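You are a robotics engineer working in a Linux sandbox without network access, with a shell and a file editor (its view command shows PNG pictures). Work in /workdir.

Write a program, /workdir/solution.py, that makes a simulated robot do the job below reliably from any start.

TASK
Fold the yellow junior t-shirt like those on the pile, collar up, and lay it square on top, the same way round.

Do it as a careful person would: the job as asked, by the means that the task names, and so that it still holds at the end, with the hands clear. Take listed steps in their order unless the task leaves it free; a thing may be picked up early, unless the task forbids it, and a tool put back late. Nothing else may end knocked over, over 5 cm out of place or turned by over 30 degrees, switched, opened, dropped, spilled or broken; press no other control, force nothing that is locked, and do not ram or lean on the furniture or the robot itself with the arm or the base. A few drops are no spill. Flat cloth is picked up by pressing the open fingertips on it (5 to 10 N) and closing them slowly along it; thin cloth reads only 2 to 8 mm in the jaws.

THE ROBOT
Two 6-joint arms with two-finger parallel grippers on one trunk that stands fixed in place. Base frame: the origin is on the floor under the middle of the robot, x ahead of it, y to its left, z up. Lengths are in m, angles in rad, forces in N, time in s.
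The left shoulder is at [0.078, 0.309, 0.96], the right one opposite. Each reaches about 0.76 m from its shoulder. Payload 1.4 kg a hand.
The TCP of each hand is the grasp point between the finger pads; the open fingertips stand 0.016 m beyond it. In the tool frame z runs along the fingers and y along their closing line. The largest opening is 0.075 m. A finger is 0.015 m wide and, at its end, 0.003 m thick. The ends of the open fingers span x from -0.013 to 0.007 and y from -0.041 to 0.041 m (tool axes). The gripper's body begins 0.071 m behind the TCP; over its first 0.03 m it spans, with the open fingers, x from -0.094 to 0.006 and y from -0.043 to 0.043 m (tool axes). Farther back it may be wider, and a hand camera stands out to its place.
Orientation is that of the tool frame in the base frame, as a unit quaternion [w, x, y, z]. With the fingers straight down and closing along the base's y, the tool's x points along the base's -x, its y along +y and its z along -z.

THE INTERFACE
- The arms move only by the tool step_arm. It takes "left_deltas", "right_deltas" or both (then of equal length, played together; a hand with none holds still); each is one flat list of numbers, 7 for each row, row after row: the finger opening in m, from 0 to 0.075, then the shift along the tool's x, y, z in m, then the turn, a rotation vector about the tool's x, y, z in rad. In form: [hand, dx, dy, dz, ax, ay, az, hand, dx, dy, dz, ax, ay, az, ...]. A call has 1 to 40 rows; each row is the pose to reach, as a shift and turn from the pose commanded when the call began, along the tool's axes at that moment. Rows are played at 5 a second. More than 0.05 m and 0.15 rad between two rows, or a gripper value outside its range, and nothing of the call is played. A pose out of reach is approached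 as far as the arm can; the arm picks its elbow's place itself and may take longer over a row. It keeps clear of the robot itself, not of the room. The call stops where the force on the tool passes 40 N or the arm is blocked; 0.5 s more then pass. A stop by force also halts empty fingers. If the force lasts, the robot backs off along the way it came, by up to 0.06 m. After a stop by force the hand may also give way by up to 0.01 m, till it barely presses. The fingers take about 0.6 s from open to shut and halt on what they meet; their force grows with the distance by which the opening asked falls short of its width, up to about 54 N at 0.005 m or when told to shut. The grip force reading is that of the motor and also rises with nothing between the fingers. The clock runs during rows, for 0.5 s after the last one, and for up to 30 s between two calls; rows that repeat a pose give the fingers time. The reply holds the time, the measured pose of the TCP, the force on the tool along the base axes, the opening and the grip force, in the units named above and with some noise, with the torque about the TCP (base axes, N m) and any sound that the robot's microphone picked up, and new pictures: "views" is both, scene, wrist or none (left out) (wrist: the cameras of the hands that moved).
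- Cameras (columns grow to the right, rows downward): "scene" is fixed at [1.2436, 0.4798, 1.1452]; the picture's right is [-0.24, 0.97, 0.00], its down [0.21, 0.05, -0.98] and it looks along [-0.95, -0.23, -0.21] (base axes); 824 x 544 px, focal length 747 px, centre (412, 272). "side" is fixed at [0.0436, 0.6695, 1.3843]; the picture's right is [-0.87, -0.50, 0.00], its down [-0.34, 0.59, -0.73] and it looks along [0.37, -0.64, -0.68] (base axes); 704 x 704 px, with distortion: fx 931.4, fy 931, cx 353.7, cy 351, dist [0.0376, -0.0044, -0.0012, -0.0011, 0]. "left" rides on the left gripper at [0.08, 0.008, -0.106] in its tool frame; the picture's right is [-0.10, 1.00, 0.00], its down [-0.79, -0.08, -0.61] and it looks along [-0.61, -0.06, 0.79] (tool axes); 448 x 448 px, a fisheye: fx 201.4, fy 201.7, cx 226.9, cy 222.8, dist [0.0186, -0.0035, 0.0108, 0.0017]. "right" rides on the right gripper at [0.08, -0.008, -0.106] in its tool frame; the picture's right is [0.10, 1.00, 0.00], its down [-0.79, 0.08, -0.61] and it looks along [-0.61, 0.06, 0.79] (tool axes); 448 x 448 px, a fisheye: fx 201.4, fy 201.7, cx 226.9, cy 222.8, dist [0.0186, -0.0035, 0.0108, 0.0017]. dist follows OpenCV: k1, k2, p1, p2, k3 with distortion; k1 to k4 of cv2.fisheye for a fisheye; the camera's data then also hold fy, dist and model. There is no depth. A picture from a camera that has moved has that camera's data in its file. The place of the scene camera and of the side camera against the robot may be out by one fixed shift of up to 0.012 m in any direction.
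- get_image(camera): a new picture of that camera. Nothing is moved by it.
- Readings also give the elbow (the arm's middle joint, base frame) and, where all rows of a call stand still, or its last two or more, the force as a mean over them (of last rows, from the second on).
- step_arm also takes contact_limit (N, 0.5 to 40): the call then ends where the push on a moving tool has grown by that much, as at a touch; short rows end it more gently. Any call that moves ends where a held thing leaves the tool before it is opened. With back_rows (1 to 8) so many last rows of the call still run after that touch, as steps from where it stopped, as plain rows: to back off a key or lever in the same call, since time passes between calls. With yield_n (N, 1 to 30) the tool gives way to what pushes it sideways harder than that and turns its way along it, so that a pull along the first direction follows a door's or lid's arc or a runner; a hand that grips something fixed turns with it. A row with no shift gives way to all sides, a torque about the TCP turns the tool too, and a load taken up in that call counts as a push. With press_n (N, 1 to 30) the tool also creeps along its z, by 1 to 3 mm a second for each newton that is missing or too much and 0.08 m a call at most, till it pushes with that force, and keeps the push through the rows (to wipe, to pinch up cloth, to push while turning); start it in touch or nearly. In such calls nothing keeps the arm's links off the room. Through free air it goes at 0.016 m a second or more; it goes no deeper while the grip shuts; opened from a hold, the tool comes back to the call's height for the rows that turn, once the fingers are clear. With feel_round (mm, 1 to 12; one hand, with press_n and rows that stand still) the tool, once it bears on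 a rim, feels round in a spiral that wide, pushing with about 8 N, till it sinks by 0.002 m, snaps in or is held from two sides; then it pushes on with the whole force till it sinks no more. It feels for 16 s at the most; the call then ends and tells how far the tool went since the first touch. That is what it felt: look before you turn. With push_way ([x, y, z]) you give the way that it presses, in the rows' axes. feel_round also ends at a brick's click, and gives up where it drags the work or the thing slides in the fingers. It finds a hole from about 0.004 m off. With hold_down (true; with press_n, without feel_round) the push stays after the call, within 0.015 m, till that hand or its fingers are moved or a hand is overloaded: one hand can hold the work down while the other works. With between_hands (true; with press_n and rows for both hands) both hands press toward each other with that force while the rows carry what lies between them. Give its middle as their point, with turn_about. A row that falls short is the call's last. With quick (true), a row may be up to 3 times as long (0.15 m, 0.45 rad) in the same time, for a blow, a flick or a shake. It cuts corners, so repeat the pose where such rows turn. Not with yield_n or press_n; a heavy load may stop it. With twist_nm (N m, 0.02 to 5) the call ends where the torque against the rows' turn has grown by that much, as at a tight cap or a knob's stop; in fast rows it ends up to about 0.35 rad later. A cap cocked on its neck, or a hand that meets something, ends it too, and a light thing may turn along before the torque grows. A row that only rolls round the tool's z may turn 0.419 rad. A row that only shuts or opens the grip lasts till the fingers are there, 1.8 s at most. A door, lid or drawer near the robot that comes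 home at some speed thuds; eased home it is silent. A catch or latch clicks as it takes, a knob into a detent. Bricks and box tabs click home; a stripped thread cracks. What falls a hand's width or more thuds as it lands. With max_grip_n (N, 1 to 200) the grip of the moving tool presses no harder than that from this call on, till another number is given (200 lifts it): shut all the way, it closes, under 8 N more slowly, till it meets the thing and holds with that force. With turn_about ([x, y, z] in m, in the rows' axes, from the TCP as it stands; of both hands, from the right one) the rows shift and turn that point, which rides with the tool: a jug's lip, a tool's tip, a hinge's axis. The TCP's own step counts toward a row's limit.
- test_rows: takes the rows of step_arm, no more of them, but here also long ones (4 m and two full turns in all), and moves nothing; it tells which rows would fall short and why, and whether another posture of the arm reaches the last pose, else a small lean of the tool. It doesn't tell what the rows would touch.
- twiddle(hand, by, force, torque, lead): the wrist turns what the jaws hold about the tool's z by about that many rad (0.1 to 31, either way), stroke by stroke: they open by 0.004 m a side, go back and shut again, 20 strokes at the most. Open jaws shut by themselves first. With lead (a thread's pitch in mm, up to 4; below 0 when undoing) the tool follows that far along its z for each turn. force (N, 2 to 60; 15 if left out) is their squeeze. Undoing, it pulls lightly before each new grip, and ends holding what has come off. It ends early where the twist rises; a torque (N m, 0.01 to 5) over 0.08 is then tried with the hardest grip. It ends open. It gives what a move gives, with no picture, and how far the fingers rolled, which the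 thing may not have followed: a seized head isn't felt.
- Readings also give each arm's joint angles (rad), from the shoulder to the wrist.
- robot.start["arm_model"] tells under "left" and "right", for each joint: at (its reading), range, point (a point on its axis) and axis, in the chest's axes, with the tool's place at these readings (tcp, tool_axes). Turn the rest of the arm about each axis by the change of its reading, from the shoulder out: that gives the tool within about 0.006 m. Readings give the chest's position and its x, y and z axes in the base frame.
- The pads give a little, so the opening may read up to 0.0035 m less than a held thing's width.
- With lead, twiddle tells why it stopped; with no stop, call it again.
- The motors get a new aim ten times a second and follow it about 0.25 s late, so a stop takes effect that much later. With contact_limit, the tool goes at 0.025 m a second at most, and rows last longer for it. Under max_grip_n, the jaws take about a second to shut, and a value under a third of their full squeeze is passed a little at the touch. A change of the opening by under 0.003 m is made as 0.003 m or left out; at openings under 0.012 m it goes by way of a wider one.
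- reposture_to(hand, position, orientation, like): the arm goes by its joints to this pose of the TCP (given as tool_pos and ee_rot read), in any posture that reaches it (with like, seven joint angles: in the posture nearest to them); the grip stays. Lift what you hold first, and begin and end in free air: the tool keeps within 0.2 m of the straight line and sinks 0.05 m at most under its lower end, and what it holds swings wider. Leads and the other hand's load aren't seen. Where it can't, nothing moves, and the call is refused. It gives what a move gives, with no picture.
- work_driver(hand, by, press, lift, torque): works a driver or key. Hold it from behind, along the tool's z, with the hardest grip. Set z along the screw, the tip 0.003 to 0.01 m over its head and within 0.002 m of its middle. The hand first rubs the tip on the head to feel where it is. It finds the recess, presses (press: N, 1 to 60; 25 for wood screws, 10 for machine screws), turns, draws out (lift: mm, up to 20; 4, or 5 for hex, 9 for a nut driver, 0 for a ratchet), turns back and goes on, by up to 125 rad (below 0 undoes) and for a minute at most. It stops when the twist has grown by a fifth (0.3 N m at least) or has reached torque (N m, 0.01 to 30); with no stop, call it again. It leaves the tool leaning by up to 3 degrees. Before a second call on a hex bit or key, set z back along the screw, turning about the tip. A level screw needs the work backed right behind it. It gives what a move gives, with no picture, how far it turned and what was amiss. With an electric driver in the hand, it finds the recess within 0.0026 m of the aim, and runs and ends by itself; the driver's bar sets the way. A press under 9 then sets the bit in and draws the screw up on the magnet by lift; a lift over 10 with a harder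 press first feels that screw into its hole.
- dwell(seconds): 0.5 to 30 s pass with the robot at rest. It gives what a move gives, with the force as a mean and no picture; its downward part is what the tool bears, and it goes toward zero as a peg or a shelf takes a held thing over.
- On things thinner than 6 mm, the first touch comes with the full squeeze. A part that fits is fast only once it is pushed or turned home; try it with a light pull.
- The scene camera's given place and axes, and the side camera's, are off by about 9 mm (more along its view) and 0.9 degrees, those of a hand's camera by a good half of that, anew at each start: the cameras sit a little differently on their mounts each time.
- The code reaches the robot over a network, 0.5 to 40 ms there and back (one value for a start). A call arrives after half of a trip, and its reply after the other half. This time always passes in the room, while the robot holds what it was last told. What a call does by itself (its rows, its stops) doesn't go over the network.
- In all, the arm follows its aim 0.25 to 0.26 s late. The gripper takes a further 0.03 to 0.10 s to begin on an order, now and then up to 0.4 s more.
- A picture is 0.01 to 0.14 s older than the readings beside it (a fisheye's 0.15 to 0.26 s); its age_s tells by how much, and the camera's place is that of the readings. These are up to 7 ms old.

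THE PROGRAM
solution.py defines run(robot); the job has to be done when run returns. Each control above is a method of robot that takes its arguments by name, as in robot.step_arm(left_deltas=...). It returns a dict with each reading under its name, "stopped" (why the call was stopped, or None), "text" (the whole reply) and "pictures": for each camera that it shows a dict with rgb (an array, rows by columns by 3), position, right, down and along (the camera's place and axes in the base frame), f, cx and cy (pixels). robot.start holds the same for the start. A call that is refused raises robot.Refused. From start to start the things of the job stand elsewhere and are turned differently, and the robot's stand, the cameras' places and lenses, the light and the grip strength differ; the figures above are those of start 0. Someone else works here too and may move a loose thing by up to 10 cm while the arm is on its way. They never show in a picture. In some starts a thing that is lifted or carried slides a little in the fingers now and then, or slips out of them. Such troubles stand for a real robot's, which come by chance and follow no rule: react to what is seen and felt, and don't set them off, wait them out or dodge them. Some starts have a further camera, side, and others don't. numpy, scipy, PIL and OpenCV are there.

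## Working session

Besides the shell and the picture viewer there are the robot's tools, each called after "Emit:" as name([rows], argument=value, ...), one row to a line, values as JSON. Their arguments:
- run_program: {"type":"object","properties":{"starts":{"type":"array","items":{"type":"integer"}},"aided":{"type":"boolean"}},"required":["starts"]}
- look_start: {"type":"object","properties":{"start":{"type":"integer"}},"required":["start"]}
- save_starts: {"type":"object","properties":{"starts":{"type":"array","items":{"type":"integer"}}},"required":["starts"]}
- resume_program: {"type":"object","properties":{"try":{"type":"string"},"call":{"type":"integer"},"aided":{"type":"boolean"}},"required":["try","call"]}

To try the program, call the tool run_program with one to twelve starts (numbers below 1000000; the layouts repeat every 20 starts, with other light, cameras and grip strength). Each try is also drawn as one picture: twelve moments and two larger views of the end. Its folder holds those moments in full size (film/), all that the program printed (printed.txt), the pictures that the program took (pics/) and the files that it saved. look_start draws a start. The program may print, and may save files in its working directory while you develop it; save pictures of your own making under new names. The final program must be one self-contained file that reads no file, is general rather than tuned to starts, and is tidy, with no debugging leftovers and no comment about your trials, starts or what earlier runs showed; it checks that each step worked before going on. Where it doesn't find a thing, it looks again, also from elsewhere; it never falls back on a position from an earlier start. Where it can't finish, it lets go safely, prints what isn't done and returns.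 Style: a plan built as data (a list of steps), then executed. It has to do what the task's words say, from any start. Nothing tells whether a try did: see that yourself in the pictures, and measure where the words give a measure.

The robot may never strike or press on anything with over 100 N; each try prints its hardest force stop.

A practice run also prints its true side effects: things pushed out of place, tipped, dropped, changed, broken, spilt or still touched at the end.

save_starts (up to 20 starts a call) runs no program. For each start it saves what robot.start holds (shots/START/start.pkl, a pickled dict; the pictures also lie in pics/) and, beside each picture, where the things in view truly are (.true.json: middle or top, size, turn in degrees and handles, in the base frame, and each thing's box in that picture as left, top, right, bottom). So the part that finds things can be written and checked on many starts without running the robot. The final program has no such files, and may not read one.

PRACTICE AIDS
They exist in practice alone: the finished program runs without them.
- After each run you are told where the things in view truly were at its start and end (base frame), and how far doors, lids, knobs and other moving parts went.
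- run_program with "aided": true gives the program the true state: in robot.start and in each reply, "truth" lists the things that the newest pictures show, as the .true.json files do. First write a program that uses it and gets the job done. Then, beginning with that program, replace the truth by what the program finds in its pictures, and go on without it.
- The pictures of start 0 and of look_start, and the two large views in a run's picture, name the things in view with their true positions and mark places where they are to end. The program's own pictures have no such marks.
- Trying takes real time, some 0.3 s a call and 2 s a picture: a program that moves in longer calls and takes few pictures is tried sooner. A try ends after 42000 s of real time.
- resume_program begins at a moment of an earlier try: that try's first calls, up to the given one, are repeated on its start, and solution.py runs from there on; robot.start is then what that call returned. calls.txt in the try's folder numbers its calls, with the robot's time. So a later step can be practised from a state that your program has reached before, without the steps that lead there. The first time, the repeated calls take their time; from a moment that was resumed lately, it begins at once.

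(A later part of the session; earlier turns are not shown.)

View /workdir/v/s.png

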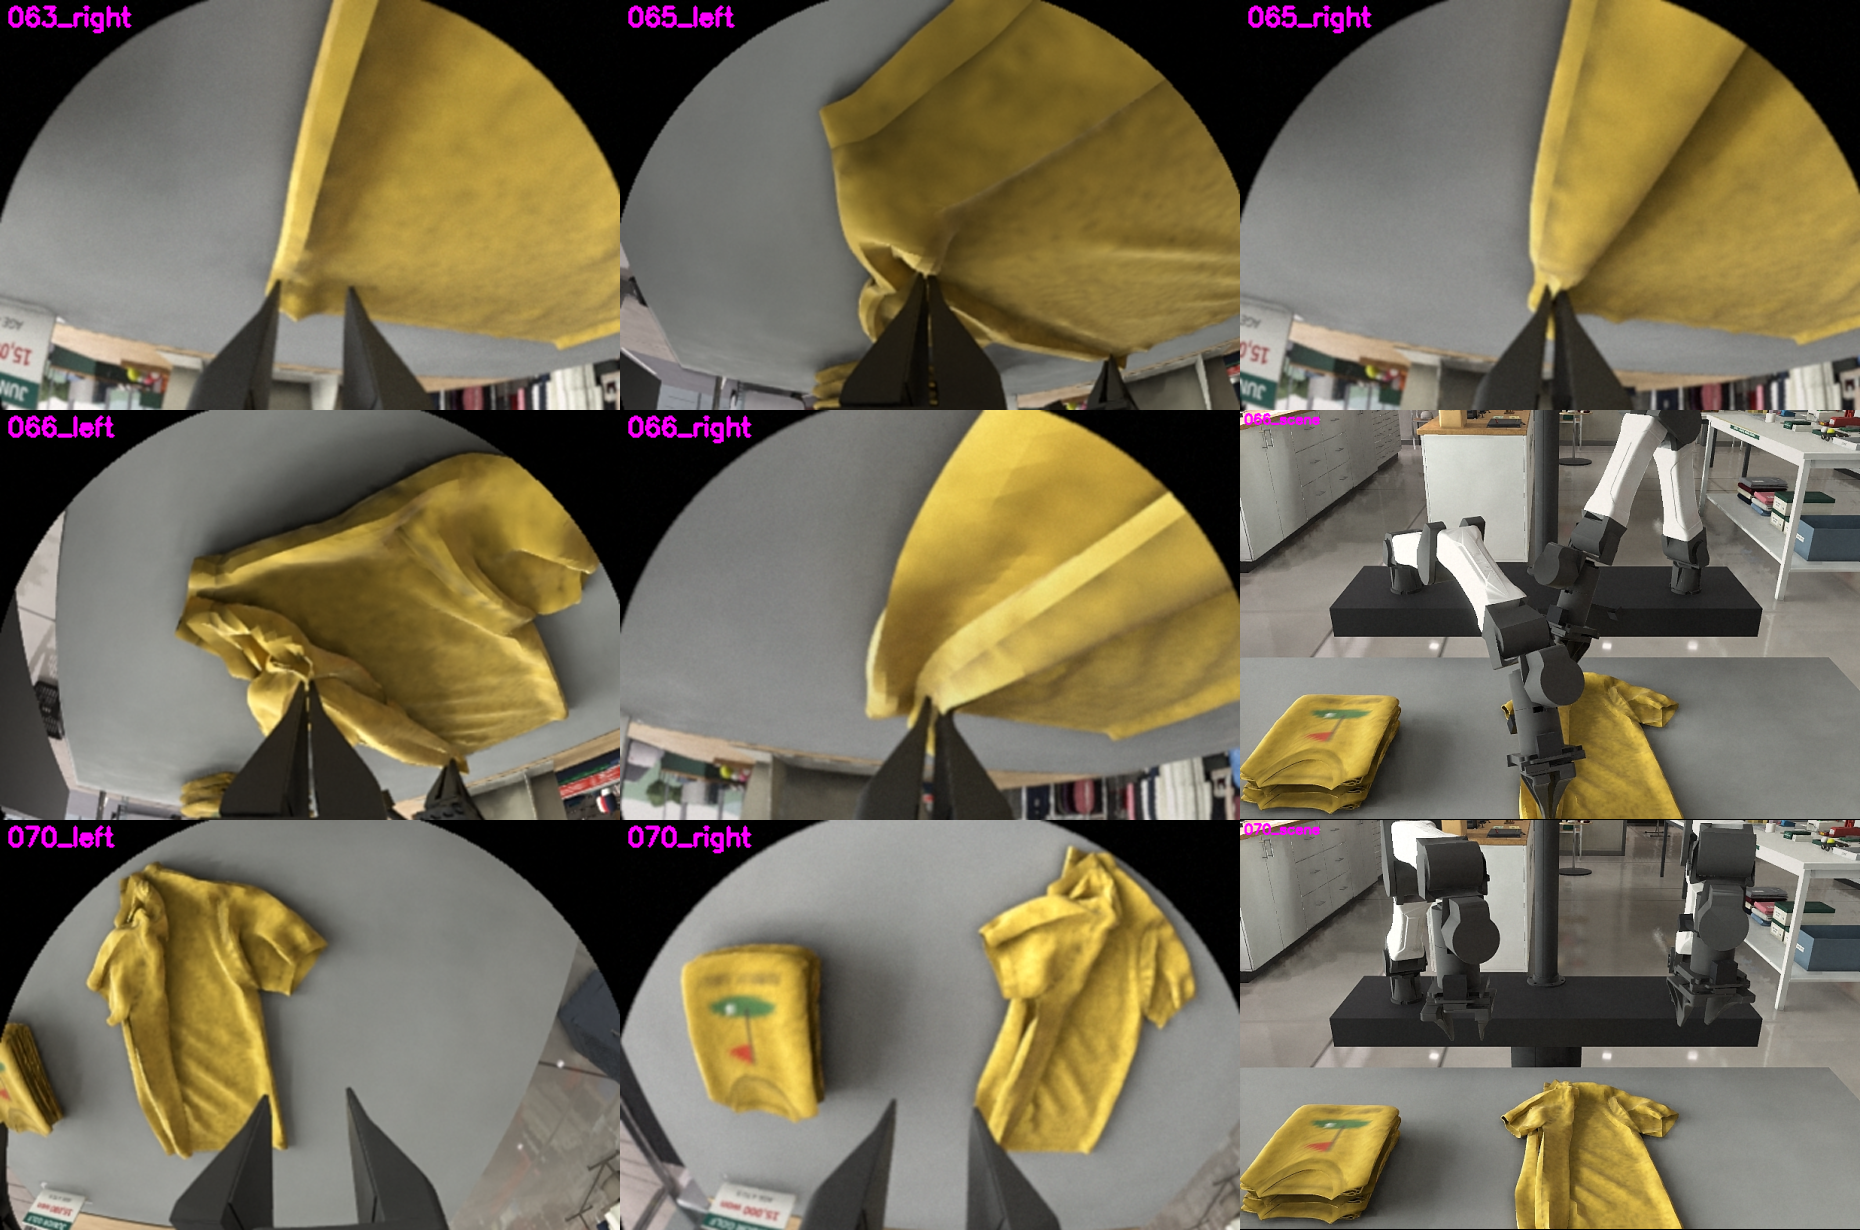

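```bash
cd /workdir; ls runs | tail -8; head -40 runs/037_start16/log.txt
```

```text
030_start16
031_start16
032_start16
033_start16
034_start16
035_start16
036_start16
037_start16
restored 0.00046855577202826787 /workdir/runs/032_start16/state.pkl
jump left dt 1.3 real 1 [ 1. -2. -2.] None
   grip_ori right [ 0.632 -0.095  0.738] cost 0.52 margin 0.13
jump right dt 1.0 real 1 [-7.  2. -6.] None
jump left dt 1.2 real 1 [ 7. 40.  8.] stopped (right hand): the arm was blocked; the commanded pose is now the measured one
[1] hover t=112.3 real=1 rows=3 stop=None
     right [ 0.637 -0.093  0.777] err [ 5.  2. 14.] rot 1.2 F [2.5, 0.7, 0.3] open 0.035 0.0
     left [ 0.32  -0.062  0.786] err [ 8. 38. 23.] rot 10.2 F [0.0, -0.3, 1.1] open 0.0352 0.1
     ! stops so far: 1
      T own [[0.659, 0.195, 0.744], [0.659, -0.11, 0.747], [0.345, -0.195, 0.754], [0.351, 0.242, 0.759]] neck [0.241, 0.031, 0.742] open 0.96 top 0.768
[2] press t=114.1 real=9 rows=6 stop=None
     right [ 0.65  -0.088  0.753] err [22.  9. 41.] rot 5.3 F [4.3, 1.5, 8.9] open 0.035 0.1
     left [ 0.323 -0.101  0.742] err [19. 36. 39.] rot 9.9 F [-1.9, 4.6, 9.1] open 0.0352 0.3
     ! stops so far: 1
      T own [[0.65, 0.2, 0.744], [0.676, -0.102, 0.746], [0.367, -0.214, 0.753], [0.341, 0.227, 0.759]] neck [0.246, 0.004, 0.742] open 0.96 top 0.764
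[3] close t=115.8 real=16 rows=6 stop=None
     right [ 0.65  -0.086  0.754] err [23. 10. 36.] rot 5.5 F [2.4, -0.1, 6.0] open 0.0032 37.5
     left [ 0.326 -0.106  0.743] err [22. 32. 34.] rot 9.9 F [-1.5, 3.3, 6.1] open 0.0018 42.3
     ! stops so far: 1
      T own [[0.644, 0.191, 0.746], [0.671, -0.091, 0.752], [0.367, -0.215, 0.752], [0.335, 0.216, 0.759]] neck [0.245, -0.012, 0.742] open 0.92 top 0.767
[4]  t=118.6 real=22 rows=11 stop=None
     right [0.634 0.007 0.766] err [-2.  4. 12.] rot 1.1 F [-9.5, -6.1, 1.9] open 0.0032 37.5
     left [0.305 0.042 0.779] err [-3. 34. 25.] rot 10.1 F [-0.3, -0.4, 1.9] open 0.0016 41.8
     ! stops so far: 1
      T own [[0.646, 0.187, 0.746], [0.654, 0.001, 0.762], [0.346, -0.07, 0.752], [0.335, 0.216, 0.758]] neck [0.233, -0.004, 0.742] open 0.62 top 0.788
[5] open t=119.7 real=8 rows=3 stop=None
     left [0.301 0.045 0.777] err [-7. 37. 20.] rot 10.6 F [0.7, -1.1, 0.4] open 0.0296 0.1
     right [0.637 0.007 0.766] err [1. 4. 9.] rot 1.3 F [-6.9, -3.8, 1.0] open 0.03 0.1
     ! stops so far: 1
      T own [[0.646, 0.187, 0.745], [0.654, 0.0, 0.757], [0.346, -0.071, 0.751], [0.335, 0.216, 0.758]] neck [0.233, -0.004, 0.742] open 0.63 top 0.782
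[6] up t=120.7 real=5 rows=2 stop=None
     left [0.3   0.047 0.82 ] err [-8. 39. 13.] rot 11.3 F [-0.1, 0.0, -2.0] open 0.0296 0.0
     right [0.634 0.005 0.797] err [ -2.   2. -10.] rot 1.3 F [2.3, 1.0, -1.1] open 0.03 0.0
     ! stops so far: 1
      T own [[0.646, 0.187, 0.745], [0.654, 0.0, 0.758], [0.346, -0.071, 0.751], [0.335, 0.216, 0.758]] neck [0.233, -0.004, 0.742] open 0.63 top 0.782
[7]  t=122.8 real=1 rows=8 stop=None
     left [0.272 0.184 0.899] err [-28.  34.  19.] rot 10.4 F [0.9, -1.4, -1.8] open 0.0396 0.1
     ! stops so far: 1
[8]  t=124.8 real=3 rows=7 stop=None
     left [0.415 0.223 0.963] err [-25.  53.  13.] rot 10.7 F [-5.9, 0.9, -2.9] open 0.0396 0.1
```

```bash
cd /workdir; cat dev/arm.py; cat solution.py; cat dev/geo.py
```

```text
import time, numpy as np
from scipy.spatial.transform import Rotation as Rot, Slerp
DOWN=np.diag([-1.,1,-1])
BASE={'left':np.array([0.06,0.3,0.96]),'right':np.array([0.06,-0.3,0.96])}
HANDS=('left','right')
TIP=np.array([-0.003,0,0.016])
L1,L2,BEND,L3,TCP=0.264,0.2522,0.24,0.0739,np.array([0.0437,0,0.1665])+TIP
TABLE=0.738
def quat_R(q): return Rot.from_quat([q[1],q[2],q[3],q[0]]).as_matrix()
def rz(a): c,s=np.cos(a),np.sin(a); return np.array([[c,-s,0],[s,c,0],[0,0,1.]])
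def ry(a): c,s=np.cos(a),np.sin(a); return np.array([[c,0,s],[0,1.,0],[-s,0,c]])
def rx(a): c,s=np.cos(a),np.sin(a); return np.array([[1.,0,0],[0,c,-s],[0,s,c]])
rad=np.radians
def ori(yaw=0,tilt=0,toward=None):
    """fingers down with the camera behind (seen along yaw), then the tips swung by tilt toward the heading 'toward'"""
    toward=yaw if toward is None else toward
    return rz(toward)@ry(-tilt)@rz(yaw-toward)@DOWN
def ik(hand,p,R):
    """joints (heading, shoulder, elbow, pitch, yaw, roll) and margin; vectorised"""
    p=np.asarray(p,float); R=np.asarray(R)
    W=p-R@TCP-BASE[hand]
    hd=np.arctan2(W[...,1],W[...,0]); c,s=np.cos(hd),np.sin(hd)
    z=R[...,2]
    zr=z[...,0]*c+z[...,1]*s; zl=-z[...,0]*s+z[...,1]*c
    pitch=np.arctan2(zr,z[...,2])%(2*np.pi); yaw=np.arcsin(np.clip(zl,-1,1))
    ax=np.stack([np.cos(pitch)*c,np.cos(pitch)*s,-np.sin(pitch)],-1)
    roll=np.arctan2(-(R[...,1]*ax).sum(-1),(R[...,0]*ax).sum(-1))
    r=np.hypot(W[...,0],W[...,1])-0.02-L3*np.sin(pitch); h=W[...,2]-L3*np.cos(pitch)
    d=np.hypot(r,h)
    e=np.arccos(np.clip((d*d-L1*L1-L2*L2)/(2*L1*L2),-1,1))
    q2=np.arctan2(r,h)-np.arctan2(L2*np.sin(e),L1+L2*np.cos(e)); q4=e+BEND; q5=pitch-q2-q4
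    q=np.stack([hd,q2,q4,q5,yaw,roll],-1)
    m=np.minimum.reduce([(L1+L2-d)*8,2.059-q2,q2+1.5,3.054-q4,1.536-abs(q5),1.536-abs(yaw),2.059-abs(roll),2.5-abs(hd)])
    return q,m
def fk(hand,q):
    hd,q2,q4,q5,yaw,roll=q
    R=rz(hd); p=BASE[hand]+R@[0.02,0,0]
    R=R@ry(q2); p=p+R@[0,0,L1]
    p=p+R@ry(q4-BEND)@[0,0,L2]; R=R@ry(q4+q5); p=p+R@[0,0,L3]
    R=R@rx(-yaw)@rz(roll)
    return p+R@TCP,R
def heading(hand,p): return np.arctan2(p[1]-BASE[hand][1],p[0]-BASE[hand][0])
def lean(hand,p,yaw,least=0,margin=0.08):
    """least outward tilt that reaches p"""
    hd=heading(hand,p)
    T=np.arange(least,rad(110),rad(1.5))
    Rs=np.array([ori(yaw,t,hd) for t in T]); m=ik(hand,np.array(p),Rs)[1]
    k=np.argmax(m>margin) if (m>margin).any() else np.argmax(m)
    return Rs[k]
def grip_ori(hand,p,yaw,side=True,margin=0.12,zs=(-0.025,0.05)):
    """orientation near 'fingers down' with yaw, leaning about the closing line first"""
    C=[(abs(a)+2.5*abs(b),rz(yaw)@ry(-a)@rx(b)@DOWN) for a in rad(np.arange(-50,39,2.)) for b in rad(np.arange(-40,41,4.) if side else [0])]
    Rs=np.array([c[1] for c in C]); cost=np.array([c[0] for c in C])
    m=np.minimum.reduce([ik(hand,np.array([p[0],p[1],p[2]+dz]),Rs)[1] for dz in zs])
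    k=np.argmin(cost+20*np.maximum(0,margin-m)); log('   grip_ori',hand,np.round(p,3),'cost %.2f margin %.2f'%(cost[k],m[k]))
    return Rs[k]
def log(*a):
    with open('log.txt','a') as f: print(*a,file=f)
class Rig:
    def __init__(s,robot,verbose=True):
        s.robot=robot; s.verbose=verbose; s.last=robot.start; s.n=0; s.tr=None
        s.cmd={h:s.pose(h) for h in HANDS}
        s.g={h:(robot.start[h+'_opening'] if robot.start[h+'_finger_force']<5 else 0.0) for h in HANDS}
        s.restore()
    def pose(s,h):
        R=quat_R(s.last[h+'_ee_rot']); return np.array(s.last[h+'_tool_pos'])+R@TIP,R
    def keep(s):
        import pickle
        with open('state.pkl','ab') as f: pickle.dump((s.last['clock'],s.pose('left')[0],s.pose('right')[0],s.cmd,s.g),f)
    def restore(s):
        import pickle,glob
        if s.last.get('clock',0)==0: return
        best=(1e9,)
        for fn in glob.glob('/workdir/runs/*/state.pkl'):
            with open(fn,'rb') as f:
                while 1:
                    try: e=pickle.load(f)
                    except EOFError: break
                    d=abs(e[0]-s.last['clock'])*0.002+np.linalg.norm(e[1]-s.pose('left')[0])+np.linalg.norm(e[2]-s.pose('right')[0])
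                    if d<best[0]: best=(d,e,fn)
        if best[0]<0.012: s.cmd,s.g=best[1][3],best[1][4]; log('restored',best[0],best[2])
        else: log('NOT restored',best[0])
    def jump(s,h,p,R):
        q=Rot.from_matrix(R).as_quat(); t=time.time(); c=s.last['clock']
        o=s.robot.reposture_to(hand=h,position=[float(x) for x in np.array(p)-R@TIP],orientation=[float(q[i]) for i in (3,0,1,2)])
        s.last=o; s.cmd[h]=(np.array(p,float),R); s.keep()
        log('jump',h,'dt',round(o['clock']-c,1),'real',round(time.time()-t),((s.pose(h)[0]-p)*1000).round(0),o['stopped'])
        return o
    def pinch(s,spots,g=0.04,depth=0.02,views='wrist',z=TABLE,above=0.05):
        s.path({h:[([*p[:2],z+above],R,g)] for h,(p,R) in spots.items()},tag='hover')
        s.path({h:[([*p[:2],z+0.015],R,g),([*p[:2],z-depth],R,g)] for h,(p,R) in spots.items()},speed=0.1,tag='press',views=views)
        n=4
        s.send({h:[(np.array([*p[:2],z-depth+0.001*k]),R,max(0,g*(1-k/n))) for k in range(1,n+3)] for h,(p,R) in spots.items()},'close',views=views)
    def send(s,rows,tag='',**kw):
        """rows: {hand:[(p,R,g)]}"""
        a={}
        for h,rs in rows.items():
            p0,R0=s.cmd[h]; flat=[]
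            for p,R,g in rs: flat+=[g,*(R0.T@(p-R@TIP-p0+R0@TIP)),*Rot.from_matrix(R0.T@R).as_rotvec()]
            a[h+'_deltas']=[float(x) for x in flat]
        t=time.time(); o=s.robot.step_arm(**a,**kw); s.last=o; s.n+=1
        for h,rs in rows.items():
            s.cmd[h]=(np.array(rs[-1][0]),rs[-1][1]); s.g[h]=rs[-1][2]
            if o['stopped'] or (h+' hand out of reach') in o['text'] or 'press_n' in kw: s.cmd[h]=s.pose(h)
        s.keep()
        if s.verbose:
            log(f"[{s.n}] {tag} t={o['clock']} real={time.time()-t:.0f} rows={len(rs)} stop={o['stopped']}")
            for h,rs in rows.items():
                p,R=s.pose(h)
                log('    ',h,p.round(3),'err',((p-rs[-1][0])*1000).round(0),'rot %.1f'%np.degrees(Rot.from_matrix(R.T@rs[-1][1]).magnitude()),'F',o.get(h+'_mean force',o[h+'_force']),'open',o[h+'_opening'],o[h+'_finger_force'])
            for l in o['text'].split('\n'):
                if not any(k in l for k in ('_tool_pos','_ee_rot','_force','_torque','_opening','_joint angles','_elbow','chest ','clock:','joints allow','_mean force')): log('     !',l)
            s.truth()
        return o
    def truth(s):
        for t in s.last.get('truth') or []:
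            if t['name'].startswith('yellow') and s.tr!=t:
                s.tr=t; log('      T own',t['own_corners'],'neck',t['neck'],'open',t['lies_open'],'top',t['top_z']); return t
    def path(s,way,speed=0.22,turn=0.7,hold=0,tag='',**kw):
        """way: {hand:[(p,R,g)...]} waypoints (equal counts); R may be a function of p; None keeps"""
        cur={h:(*s.cmd[h],s.g[h]) for h in way}; rows={h:[] for h in way}
        for i in range(len(next(iter(way.values())))):
            nxt={}; n=1
            for h in way:
                p,R,g=way[h][i]; p0,R0,g0=cur[h]
                p=p0 if p is None else np.array(p,float); R=R0 if R is None else R; g=g0 if g is None else g
                nxt[h]=(p,R,g)
                n=max(n,np.linalg.norm(p-p0)/(speed/5),Rot.from_matrix(R0.T@R).magnitude()/(turn/5))
            n=int(np.ceil(n-1e-6))
            for h in way:
                (p0,R0,g0),(p,R,g)=cur[h],nxt[h]; rv=Rot.from_matrix(R0.T@R).as_rotvec()
                for k in range(1,n+1): rows[h].append((p0+(p-p0)*k/n,R0@Rot.from_rotvec(rv*k/n).as_matrix(),g))
            cur=nxt
        for h in way: rows[h]+=[rows[h][-1]]*hold
        N=len(next(iter(rows.values()))); views=kw.pop('views','none')
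        for a in range(0,N,40):
            o=s.send({h:r[a:a+40] for h,r in rows.items()},tag,views=views if a+40>=N else 'none',**kw)
        return o
    def go(s,h,p=None,R=None,g=None,**kw): return s.path({h:[(p,R,g)]},**kw)
    def go2(s,l,r,**kw): return s.path({'left':[l],'right':[r]},**kw)
    def shot(s,*cams):
        out=[]
        for c in cams:
            try: o=s.robot.get_image(camera=c); out.append(o['pictures'][c])
            except s.robot.Refused as e: print('refused',e)
        return out
    def things(s):
        T=s.last.get('truth') or []
        sh=[t for t in T if t['name'].startswith('yellow')]; pl=sorted([t for t in T if t['name'].startswith('folded')],key=lambda t:-t['centre'][2])
        return (sh[0] if sh else None),(pl[0] if pl else None)
def unit(a): return np.array([np.cos(a),np.sin(a),0.])
def edge_pinch(r,spots,g=0.045,inset=0.02,depth=0.02,z=TABLE,views='wrist',jump=True):
    """spots {hand:(edge point, outward angle, yaw)}; the inner finger stays 'inset' inside the edge"""
    S={}
    for h,(p,out,yaw) in spots.items():
        n=unit(out); p=np.array([p[0],p[1],z]); inner=p-n*inset; c=inner+n*g/2
        S[h]=(c,inner,grip_ori(h,c,yaw))
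    for h,(c,i,R) in S.items():
        if jump: r.jump(h,c+[0,0,0.09],R)
    r.path({h:[(c+[0,0,0.025],R,g)] for h,(c,i,R) in S.items()},tag='hover',hold=1)
    off={h:(r.pose(h)[0]-r.cmd[h][0])*[1,1,0] for h in S}
    r.path({h:[(c-off[h]+[0,0,-depth],R,g)] for h,(c,i,R) in S.items()},speed=0.1,tag='press',views=views)
    n=5
    r.send({h:[(c-off[h]+(i-c)*min(1,k/n)+[0,0,-depth+0.001*k],R,max(0,g*(1-k/n))) for k in range(1,n+3)] for h,(c,i,R) in S.items()},'close',views=views)
def hang_ori(h,p,yaw,least=0): return lean(h,np.array(p,float),yaw,least,0.15)
PROBES=np.array([[0.083,0,-0.122],[0,0,0],[-0.04,0.065,-0.1],[-0.04,-0.065,-0.1],[-0.09,0,-0.1]])
def room(hand,p,R):
    m=ik(hand,p,R)[1]
    pts=p[...,None,:]+np.einsum('...ij,kj->...ki',R,PROBES)
    c=np.maximum(pts[...,0]-0.185,np.maximum(abs(pts[...,1])-0.53,pts[...,2]-1.3)).min(-1)
    return np.minimum(m,c*8)
TILTS=rad(np.arange(-45,111,1.))
def feasible(hand,P,R,margin=0.1):
    """lean each orientation about the arm's tangent as little as needed"""
    d=P-BASE[hand]; hd=np.arctan2(d[:,1],d[:,0]); ax=np.stack([np.sin(hd),-np.cos(hd),0*hd],-1)
    L=Rot.from_rotvec((ax[:,None]*TILTS[None,:,None]).reshape(-1,3)).as_matrix().reshape(len(P),len(TILTS),3,3)@R[:,None]
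    PP=np.broadcast_to(P[:,None],L.shape[:2]+(3,))
    roll=ik(hand,PP,L)[0][...,5]; ex=np.clip(roll,-1.93,1.93)-roll
    L=L@Rot.from_rotvec(np.outer(ex.ravel(),[0,0,1])).as_matrix().reshape(L.shape)
    m=room(hand,PP,L); k=np.argmin(abs(TILTS)[None]+30*np.maximum(0,margin-m),1); i=np.arange(len(P))
    return L[i,k],m[i,k]
def track(r,way,speed=0.2,turn=0.65,hold=0,tag='',**kw):
    cur={h:(*r.cmd[h],r.g[h]) for h in way}; S={h:[cur[h]] for h in way}
    for i in range(len(next(iter(way.values())))):
        nxt={}; n=1
        for h in way:
            p,R,g=way[h][i]; p0,R0,g0=cur[h]
            nxt[h]=(p0 if p is None else np.array(p,float),R0 if R is None else R,g0 if g is None else g)
            n=max(n,np.linalg.norm(nxt[h][0]-p0)/0.01,Rot.from_matrix(R0.T@nxt[h][1]).magnitude()/0.05)
        n=int(np.ceil(n))
        for h in way:
            (p0,R0,g0),(p,R,g)=cur[h],nxt[h]; rv=Rot.from_matrix(R0.T@R).as_rotvec()
            for k in range(1,n+1): S[h].append((p0+(p-p0)*k/n,R0@Rot.from_rotvec(rv*k/n).as_matrix(),g))
        cur=nxt
    cost=0; T={}
    for h in way:
        P=np.array([s[0] for s in S[h]]); R,m=feasible(h,P,np.array([s[1] for s in S[h]])); R[0]=r.cmd[h][1]
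        if m[1:].min()<0.03: log('   LOW MARGIN',h,m.min(),P[m.argmin()])
        Q=Rot.from_matrix(R); T[h]=(P,Q,[s[2] for s in S[h]])
        cost=np.maximum(cost,np.maximum(np.linalg.norm(np.diff(P-R@TIP,axis=0),axis=1)/(speed/5),(Q[:-1].inv()*Q[1:]).magnitude()/(turn/5)))
    c=np.r_[0,np.cumsum(cost+1e-6)]; n=int(np.ceil(c[-1])); u=np.interp(np.arange(1,n+1)/n*c[-1],c,np.arange(len(c))).clip(0,len(c)-1)
    rows={}
    for h,(P,Q,G) in T.items():
        Rs=Slerp(np.arange(len(P)),Q)(u).as_matrix(); Ps=np.stack([np.interp(u,np.arange(len(P)),P[:,k]) for k in range(3)],-1)
        rows[h]=[(p,R,G[int(np.ceil(x-1e-6))]) for p,R,x in zip(Ps,Rs,u)]; rows[h]+=[rows[h][-1]]*hold
    views=kw.pop('views','none'); N=n+hold
    for a in range(0,N,40):
        o=r.send({h:x[a:a+40] for h,x in rows.items()},tag,views=views if a+40>=N else 'none',**kw)
        if 'out of reach' in o['text']: raise RuntimeError('fell short')
    return o
def two(r,W,**kw): return track(r,{'left':[w[0] for w in W],'right':[w[1] for w in W]},**kw)
def grip_ori(hand,p,yaw,side=True,margin=0.12,zs=(-0.025,0.05)):
    C=[(abs(a)+2.5*abs(b),rz(yaw)@ry(-a)@rx(b)@DOWN) for a in rad(np.arange(-50,39,2.)) for b in rad(np.arange(-40,41,4.) if side else [0])]
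    Rs=np.array([c[1] for c in C]); cost=np.array([c[0] for c in C])
    m=np.minimum.reduce([room(hand,np.tile([p[0],p[1],p[2]+dz],(len(Rs),1)),Rs) for dz in zs])
    k=np.argmin(cost+20*np.maximum(0,margin-m)); log('   grip_ori',hand,np.round(p,3),'cost %.2f margin %.2f'%(cost[k],m[k]))
    return Rs[k]
def pinch2(r,spots,g=0.04,depth=0.018,z=TABLE,views='wrist',jump=True,n=4,above=0.07):
    """spots {hand:(centre, R)}; symmetric"""
    S={h:(np.array([p[0],p[1],z]),R) for h,(p,R) in spots.items()}
    for h,(c,R) in S.items():
        if jump: r.jump(h,c+[0,0,above],R)
    r.path({h:[(c+[0,0,0.025],R,g)] for h,(c,R) in S.items()},tag='hover',hold=1)
    off={h:(r.pose(h)[0]-r.cmd[h][0])*[1,1,1] for h in S}
    r.path({h:[(c-off[h]+[0,0,-depth],R,g)] for h,(c,R) in S.items()},speed=0.1,tag='press',views=views)
    r.send({h:[(c-off[h]+[0,0,-depth+0.001*k],R,max(0,g*(1-k/n))) for k in range(1,n+3)] for h,(c,R) in S.items()},'close',views=views)
    return {h:r.last[h+'_opening'] for h in S}
def release(r,hands,g=0.03,up=0.05,back=None):
    r.send({h:[(r.cmd[h][0]+[0,0,0.001*k],r.cmd[h][1],g) for k in range(1,4)] for h in hands},'open')
    track(r,{h:[(r.cmd[h][0]+[0,0,up]+(back[h] if back else 0),None,g)] for h in hands},tag='up')
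def pinch3(r,spots,g=0.035,depth=0.015,z=TABLE,views='none',jump=True,above=0.07,slide=None):
    S={h:(np.array([p[0],p[1],z]),R) for h,(p,R) in spots.items()}
    for h,(c,R) in S.items():
        if jump: r.jump(h,c+[0,0,above],R)
    r.path({h:[(c+[0,0,0.025],R,g)] for h,(c,R) in S.items()},tag='hover',hold=1)
    off={h:(r.pose(h)[0]-r.cmd[h][0])*[1,1,1] for h in S}
    r.path({h:[(c-off[h]+[0,0,-depth],R,g)] for h,(c,R) in S.items()},speed=0.06,tag='press',views=views)
    r.send({h:[(r.cmd[h][0]+[0,0,0.001*k]+(np.array(slide[h])*min(1,k/4) if slide else 0),R,0) for k in range(1,7)] for h,(c,R) in S.items()},'close',views=views,max_grip_n=40)
    return min(r.last[h+'_opening'] for h in S)
def V(*a): return np.array(a,float)
def gori(h,p,yaw): return grip_ori(h,V(p[0],p[1],TABLE),yaw)
def jumpto(r,h,p,R): 
    R,m=feasible(h,np.array([p],float),R[None]); return r.jump(h,np.array(p,float),R[0])
def press(r,spots,g=0.06,depth=0.008,z=TABLE,above=0.07,jump=True):
    S={h:(np.array([p[0],p[1],z]),R) for h,(p,R) in spots.items()}
    for h,(c,R) in S.items():
        if jump: r.jump(h,c+[0,0,above],R)
    r.path({h:[(c+[0,0,0.03],R,g)] for h,(c,R) in S.items()},tag='hover',hold=1)
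    off={h:(r.pose(h)[0]-r.cmd[h][0])*[0,0,1] for h in S}
    r.path({h:[(c-off[h]+[0,0,-depth],R,g)] for h,(c,R) in S.items()},speed=0.06,tag='press')
# link, x, y, z, radius
BALLS=np.array([(0,0,0,.12,.04),(0,0,0,.2,.046),(0,0,0,.273,.062),(1,-.035,0,.06,.062),(1,-.032,0,.121,.04),(1,0,0,.186,.036),(2,0,0,.013,.048),(2,0,0,.083,.036),(2,-.069,0,.076,.034),
  (3,-.047,0,-.14,.034),(3,-.05,.03,-.095,.028),(3,-.05,-.03,-.095,.028),(3,-.085,0,-.095,.02),(3,.085,0,-.13,.018),(3,-.02,0,-.05,.022),(3,0,0,-.01,.01)])
def balls(h,p,R):
    q=ik(h,p,R)[0]; e=lambda a,k:Rot.from_rotvec(np.outer(a,np.eye(3)[k])).as_matrix()
    H=e(q[:,0],2); A=H@e(q[:,1],1); B=A@e(q[:,2]-BEND,1); C=A@e(q[:,2]+q[:,3],1)
    sh=BASE[h]+0.02*H[:,:,0]; el=sh+L1*A[:,:,2]; wp=el+L2*B[:,:,2]
    F=[(sh,A),(el,B),(wp,C),(p,R)]
    return np.stack([F[int(b[0])][0]+F[int(b[0])][1]@b[1:4] for b in BALLS],1)
def apart(l,r):
    a,b=[balls(h,np.atleast_2d(p),np.asarray(R).reshape(-1,3,3)) for h,(p,R) in zip(HANDS,(l,r))]
    return (np.linalg.norm(a[:,:,None]-b[:,None],axis=-1)-BALLS[:,4,None]-BALLS[None,:,4]).min((1,2))
import sys; sys.path.insert(0,'/workdir/dev')
from arm import *
def fold(r,S,yf,g=0.035,end=0.016,over=0.0):
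    o=pinch3(r,S,g=g,depth=0.012,views='wrist')
    if o<0.001: raise RuntimeError('miss')
    W={}; xm=np.mean([P[0] for P,R in S.values()])
    for h,(P,R) in S.items():
        d=P[1]-yf; W[h]=[]; x=P[0]+0.004*np.sign(P[0]-xm)
        for a in rad(np.array([20,50,90,130,160,180])):
            W[h].append((V(x,yf+d*np.cos(a)-np.sign(d)*over*a/np.pi,TABLE+0.01+(end-.01)*a/np.pi+0.9*abs(d)*np.sin(a)),R,0))
    track(r,W,speed=0.1,views='both')
    release(r,HANDS)
def run(robot):
    r=Rig(robot)
    def look(): two(r,[((V(.44,.17,.95),ori(0),0.04),(V(.44,-.12,.95),ori(0),0.04))],views='both')
    r.jump('left',V(.3,.1,.9),ori(0))
    A=V(.632,-.095,0); B=V(.312,-.10,0)
    fold(r,{'right':(A,gori('right',A,rad(15))),'left':(B,ori(rad(-50),rad(25)))},-0.05,over=0.008)
    track(r,{'left':[(V(.3,.15,.88),ori(0),0.04)]})
    look()
    log(r.things()[0])
import numpy as np, cv2, json, pickle, glob
from PIL import Image
def project(cam, P):
    P=np.asarray(P,float)
    d=P-np.asarray(cam['position'])
    x=d@np.asarray(cam['right']); y=d@np.asarray(cam['down']); z=d@np.asarray(cam['along'])
    f=cam['f']; fy=cam.get('fy',f)
    if cam.get('model')=='fisheye':
        r=np.hypot(x,y)+1e-12; th=np.arctan2(r,z); k=cam['dist']; t2=th*th
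        td=th*(1+t2*(k[0]+t2*(k[1]+t2*(k[2]+t2*k[3]))))
        u=cam['cx']+f*td*x/r; v=cam['cy']+fy*td*y/r
        ok=th<1.13
    else:
        zz=np.maximum(z,1e-3); a=x/zz; b=y/zz
        ok=(z>0.01)&(a*a+b*b<1.2)
        if 'dist' in cam:
            k1,k2,p1,p2,k3=cam['dist']; r2=a*a+b*b; s=1+r2*(k1+r2*(k2+r2*k3))
            a,b=a*s+2*p1*a*b+p2*(r2+2*a*a), b*s+p1*(r2+2*b*b)+2*p2*a*b
        u=cam['cx']+f*a; v=cam['cy']+fy*b
    return np.stack([u,v],-1),ok
def load(path):
    cam=json.load(open(path[:-4]+'.json')); cam['rgb']=np.array(Image.open(path).convert('RGB')); return cam
def ortho(cam,z=0.74,xr=(0,1.0),yr=(-0.7,0.7),res=0.002):
    xs=np.arange(xr[1],xr[0],-res); ys=np.arange(yr[1],yr[0],-res)
    X,Y=np.meshgrid(xs,ys,indexing='ij')
    uv,ok=project(cam,np.stack([X,Y,np.full_like(X,z)],-1))
    uv[~ok]=-10
    return cv2.remap(cam['rgb'],uv[...,0].astype('f4'),uv[...,1].astype('f4'),cv2.INTER_LINEAR)
def grid(im,xr,yr,res,step=0.1,col=(255,0,255)):
    im=im.copy()
    for x in np.arange(np.ceil(xr[0]/step)*step,xr[1]+1e-6,step):
        for y in np.arange(np.ceil(yr[0]/step)*step,yr[1]+1e-6,step):
            cv2.drawMarker(im,(int(round((yr[1]-y)/res)),int(round((xr[1]-x)/res))),col,cv2.MARKER_CROSS,5,1)
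        cv2.putText(im,'%.1f'%x,(2,int((xr[1]-x)/res)+4),0,0.35,(255,255,255),1)
    for y in np.arange(np.ceil(yr[0]/step)*step,yr[1]+1e-6,step):
        cv2.putText(im,'%.1f'%y,(int((yr[1]-y)/res)-10,10),0,0.35,(255,255,255),1)
    return im
def sheet(ims,cols,path,size=None):
    if size: ims=[cv2.resize(i,(size,int(round(size*i.shape[0]/i.shape[1]))),interpolation=cv2.INTER_AREA if i.shape[1]>size else cv2.INTER_CUBIC) for i in ims]
    h=max(i.shape[0] for i in ims); w=max(i.shape[1] for i in ims)
    W=np.zeros((h*((len(ims)+cols-1)//cols),w*cols,3),np.uint8)
    for k,i in enumerate(ims):
        if i.ndim==2: i=np.dstack([i]*3)
        W[k//cols*h:k//cols*h+i.shape[0],k%cols*w:k%cols*w+i.shape[1]]=i
    Image.fromarray(W).save(path)
```

```bash
cd /workdir; cat dev/top.py dev/last.py; ls runs/032_start16/pics | tail -8; tail -5 runs/032_start16/calls.txt; rm -f v/s.png; python dev/last.py 032 4 2 640
```

```text
#!/usr/bin/env python3
"""top.py RUN regex x0 x1 y0 y1 res cols [z] -> v/s.png"""
import sys,glob,re; sys.path.insert(0,'/workdir/dev')
from geo import *
run=sorted(glob.glob('/workdir/runs/*'))[-1] if sys.argv[1]=='-' else glob.glob(f'/workdir/runs/{int(sys.argv[1]):03d}_*')[0]
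fs=[f for f in sorted(glob.glob(run+'/pics/*.png')) if re.search(sys.argv[2],f.split('/')[-1])]
x0,x1,y0,y1,res=map(float,sys.argv[3:8]); ims=[]; z=float(sys.argv[9]) if len(sys.argv)>9 else 0.742
for f in fs:
    im=grid(ortho(load(f),z,(x0,x1),(y0,y1),res),(x0,x1),(y0,y1),res); cv2.putText(im,f.split('/')[-1][:-4],(25,30),0,0.6,(255,0,255),2); ims.append(im)
sheet(ims,int(sys.argv[8]),'/workdir/v/s.png'); print(run,len(fs))
#!/usr/bin/env python3
"""last.py RUN N cols size [regex]: the last N pictures"""
import sys,glob,re; sys.path.insert(0,'/workdir/dev')
from geo import *
a=sys.argv[1]
run=sorted(glob.glob('/workdir/runs/*'))[-1] if a=='-' else (glob.glob(f'/workdir/runs/{int(a):03d}_*')[0] if a.isdigit() else '/workdir/runs/'+a)
rx=sys.argv[5] if len(sys.argv)>5 else 'left|right|scene'
fs=[f for f in sorted(glob.glob(run+'/pics/*.png')) if re.search(rx,f.split('/')[-1])][-int(sys.argv[2]):]
ims=[]
for f in fs:
    im=np.array(Image.open(f).convert('RGB'))
    if im.shape[0]==448: im=im[:296]
    elif im.shape[0]==im.shape[1]: im=np.pad(im,((0,0),(0,int(im.shape[0]*.51)),(0,0)))
    im=im.copy(); cv2.putText(im,f.split('/')[-1][:-4],(5,18),0,0.6,(255,0,255),2); ims.append(im)
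sheet(ims,int(sys.argv[3]),'/workdir/v/s.png',int(sys.argv[4])); print(run,len(fs))
050_scene.json
050_scene.png
053_left.json
053_left.png
053_right.json
053_right.png
053_scene.json
053_scene.png
37 97.9 s get_image
38 102.5 s step_arm
39 103.6 s step_arm
40 104.6 s step_arm
41 107.7 s step_arm
/workdir/runs/032_start16 4
```

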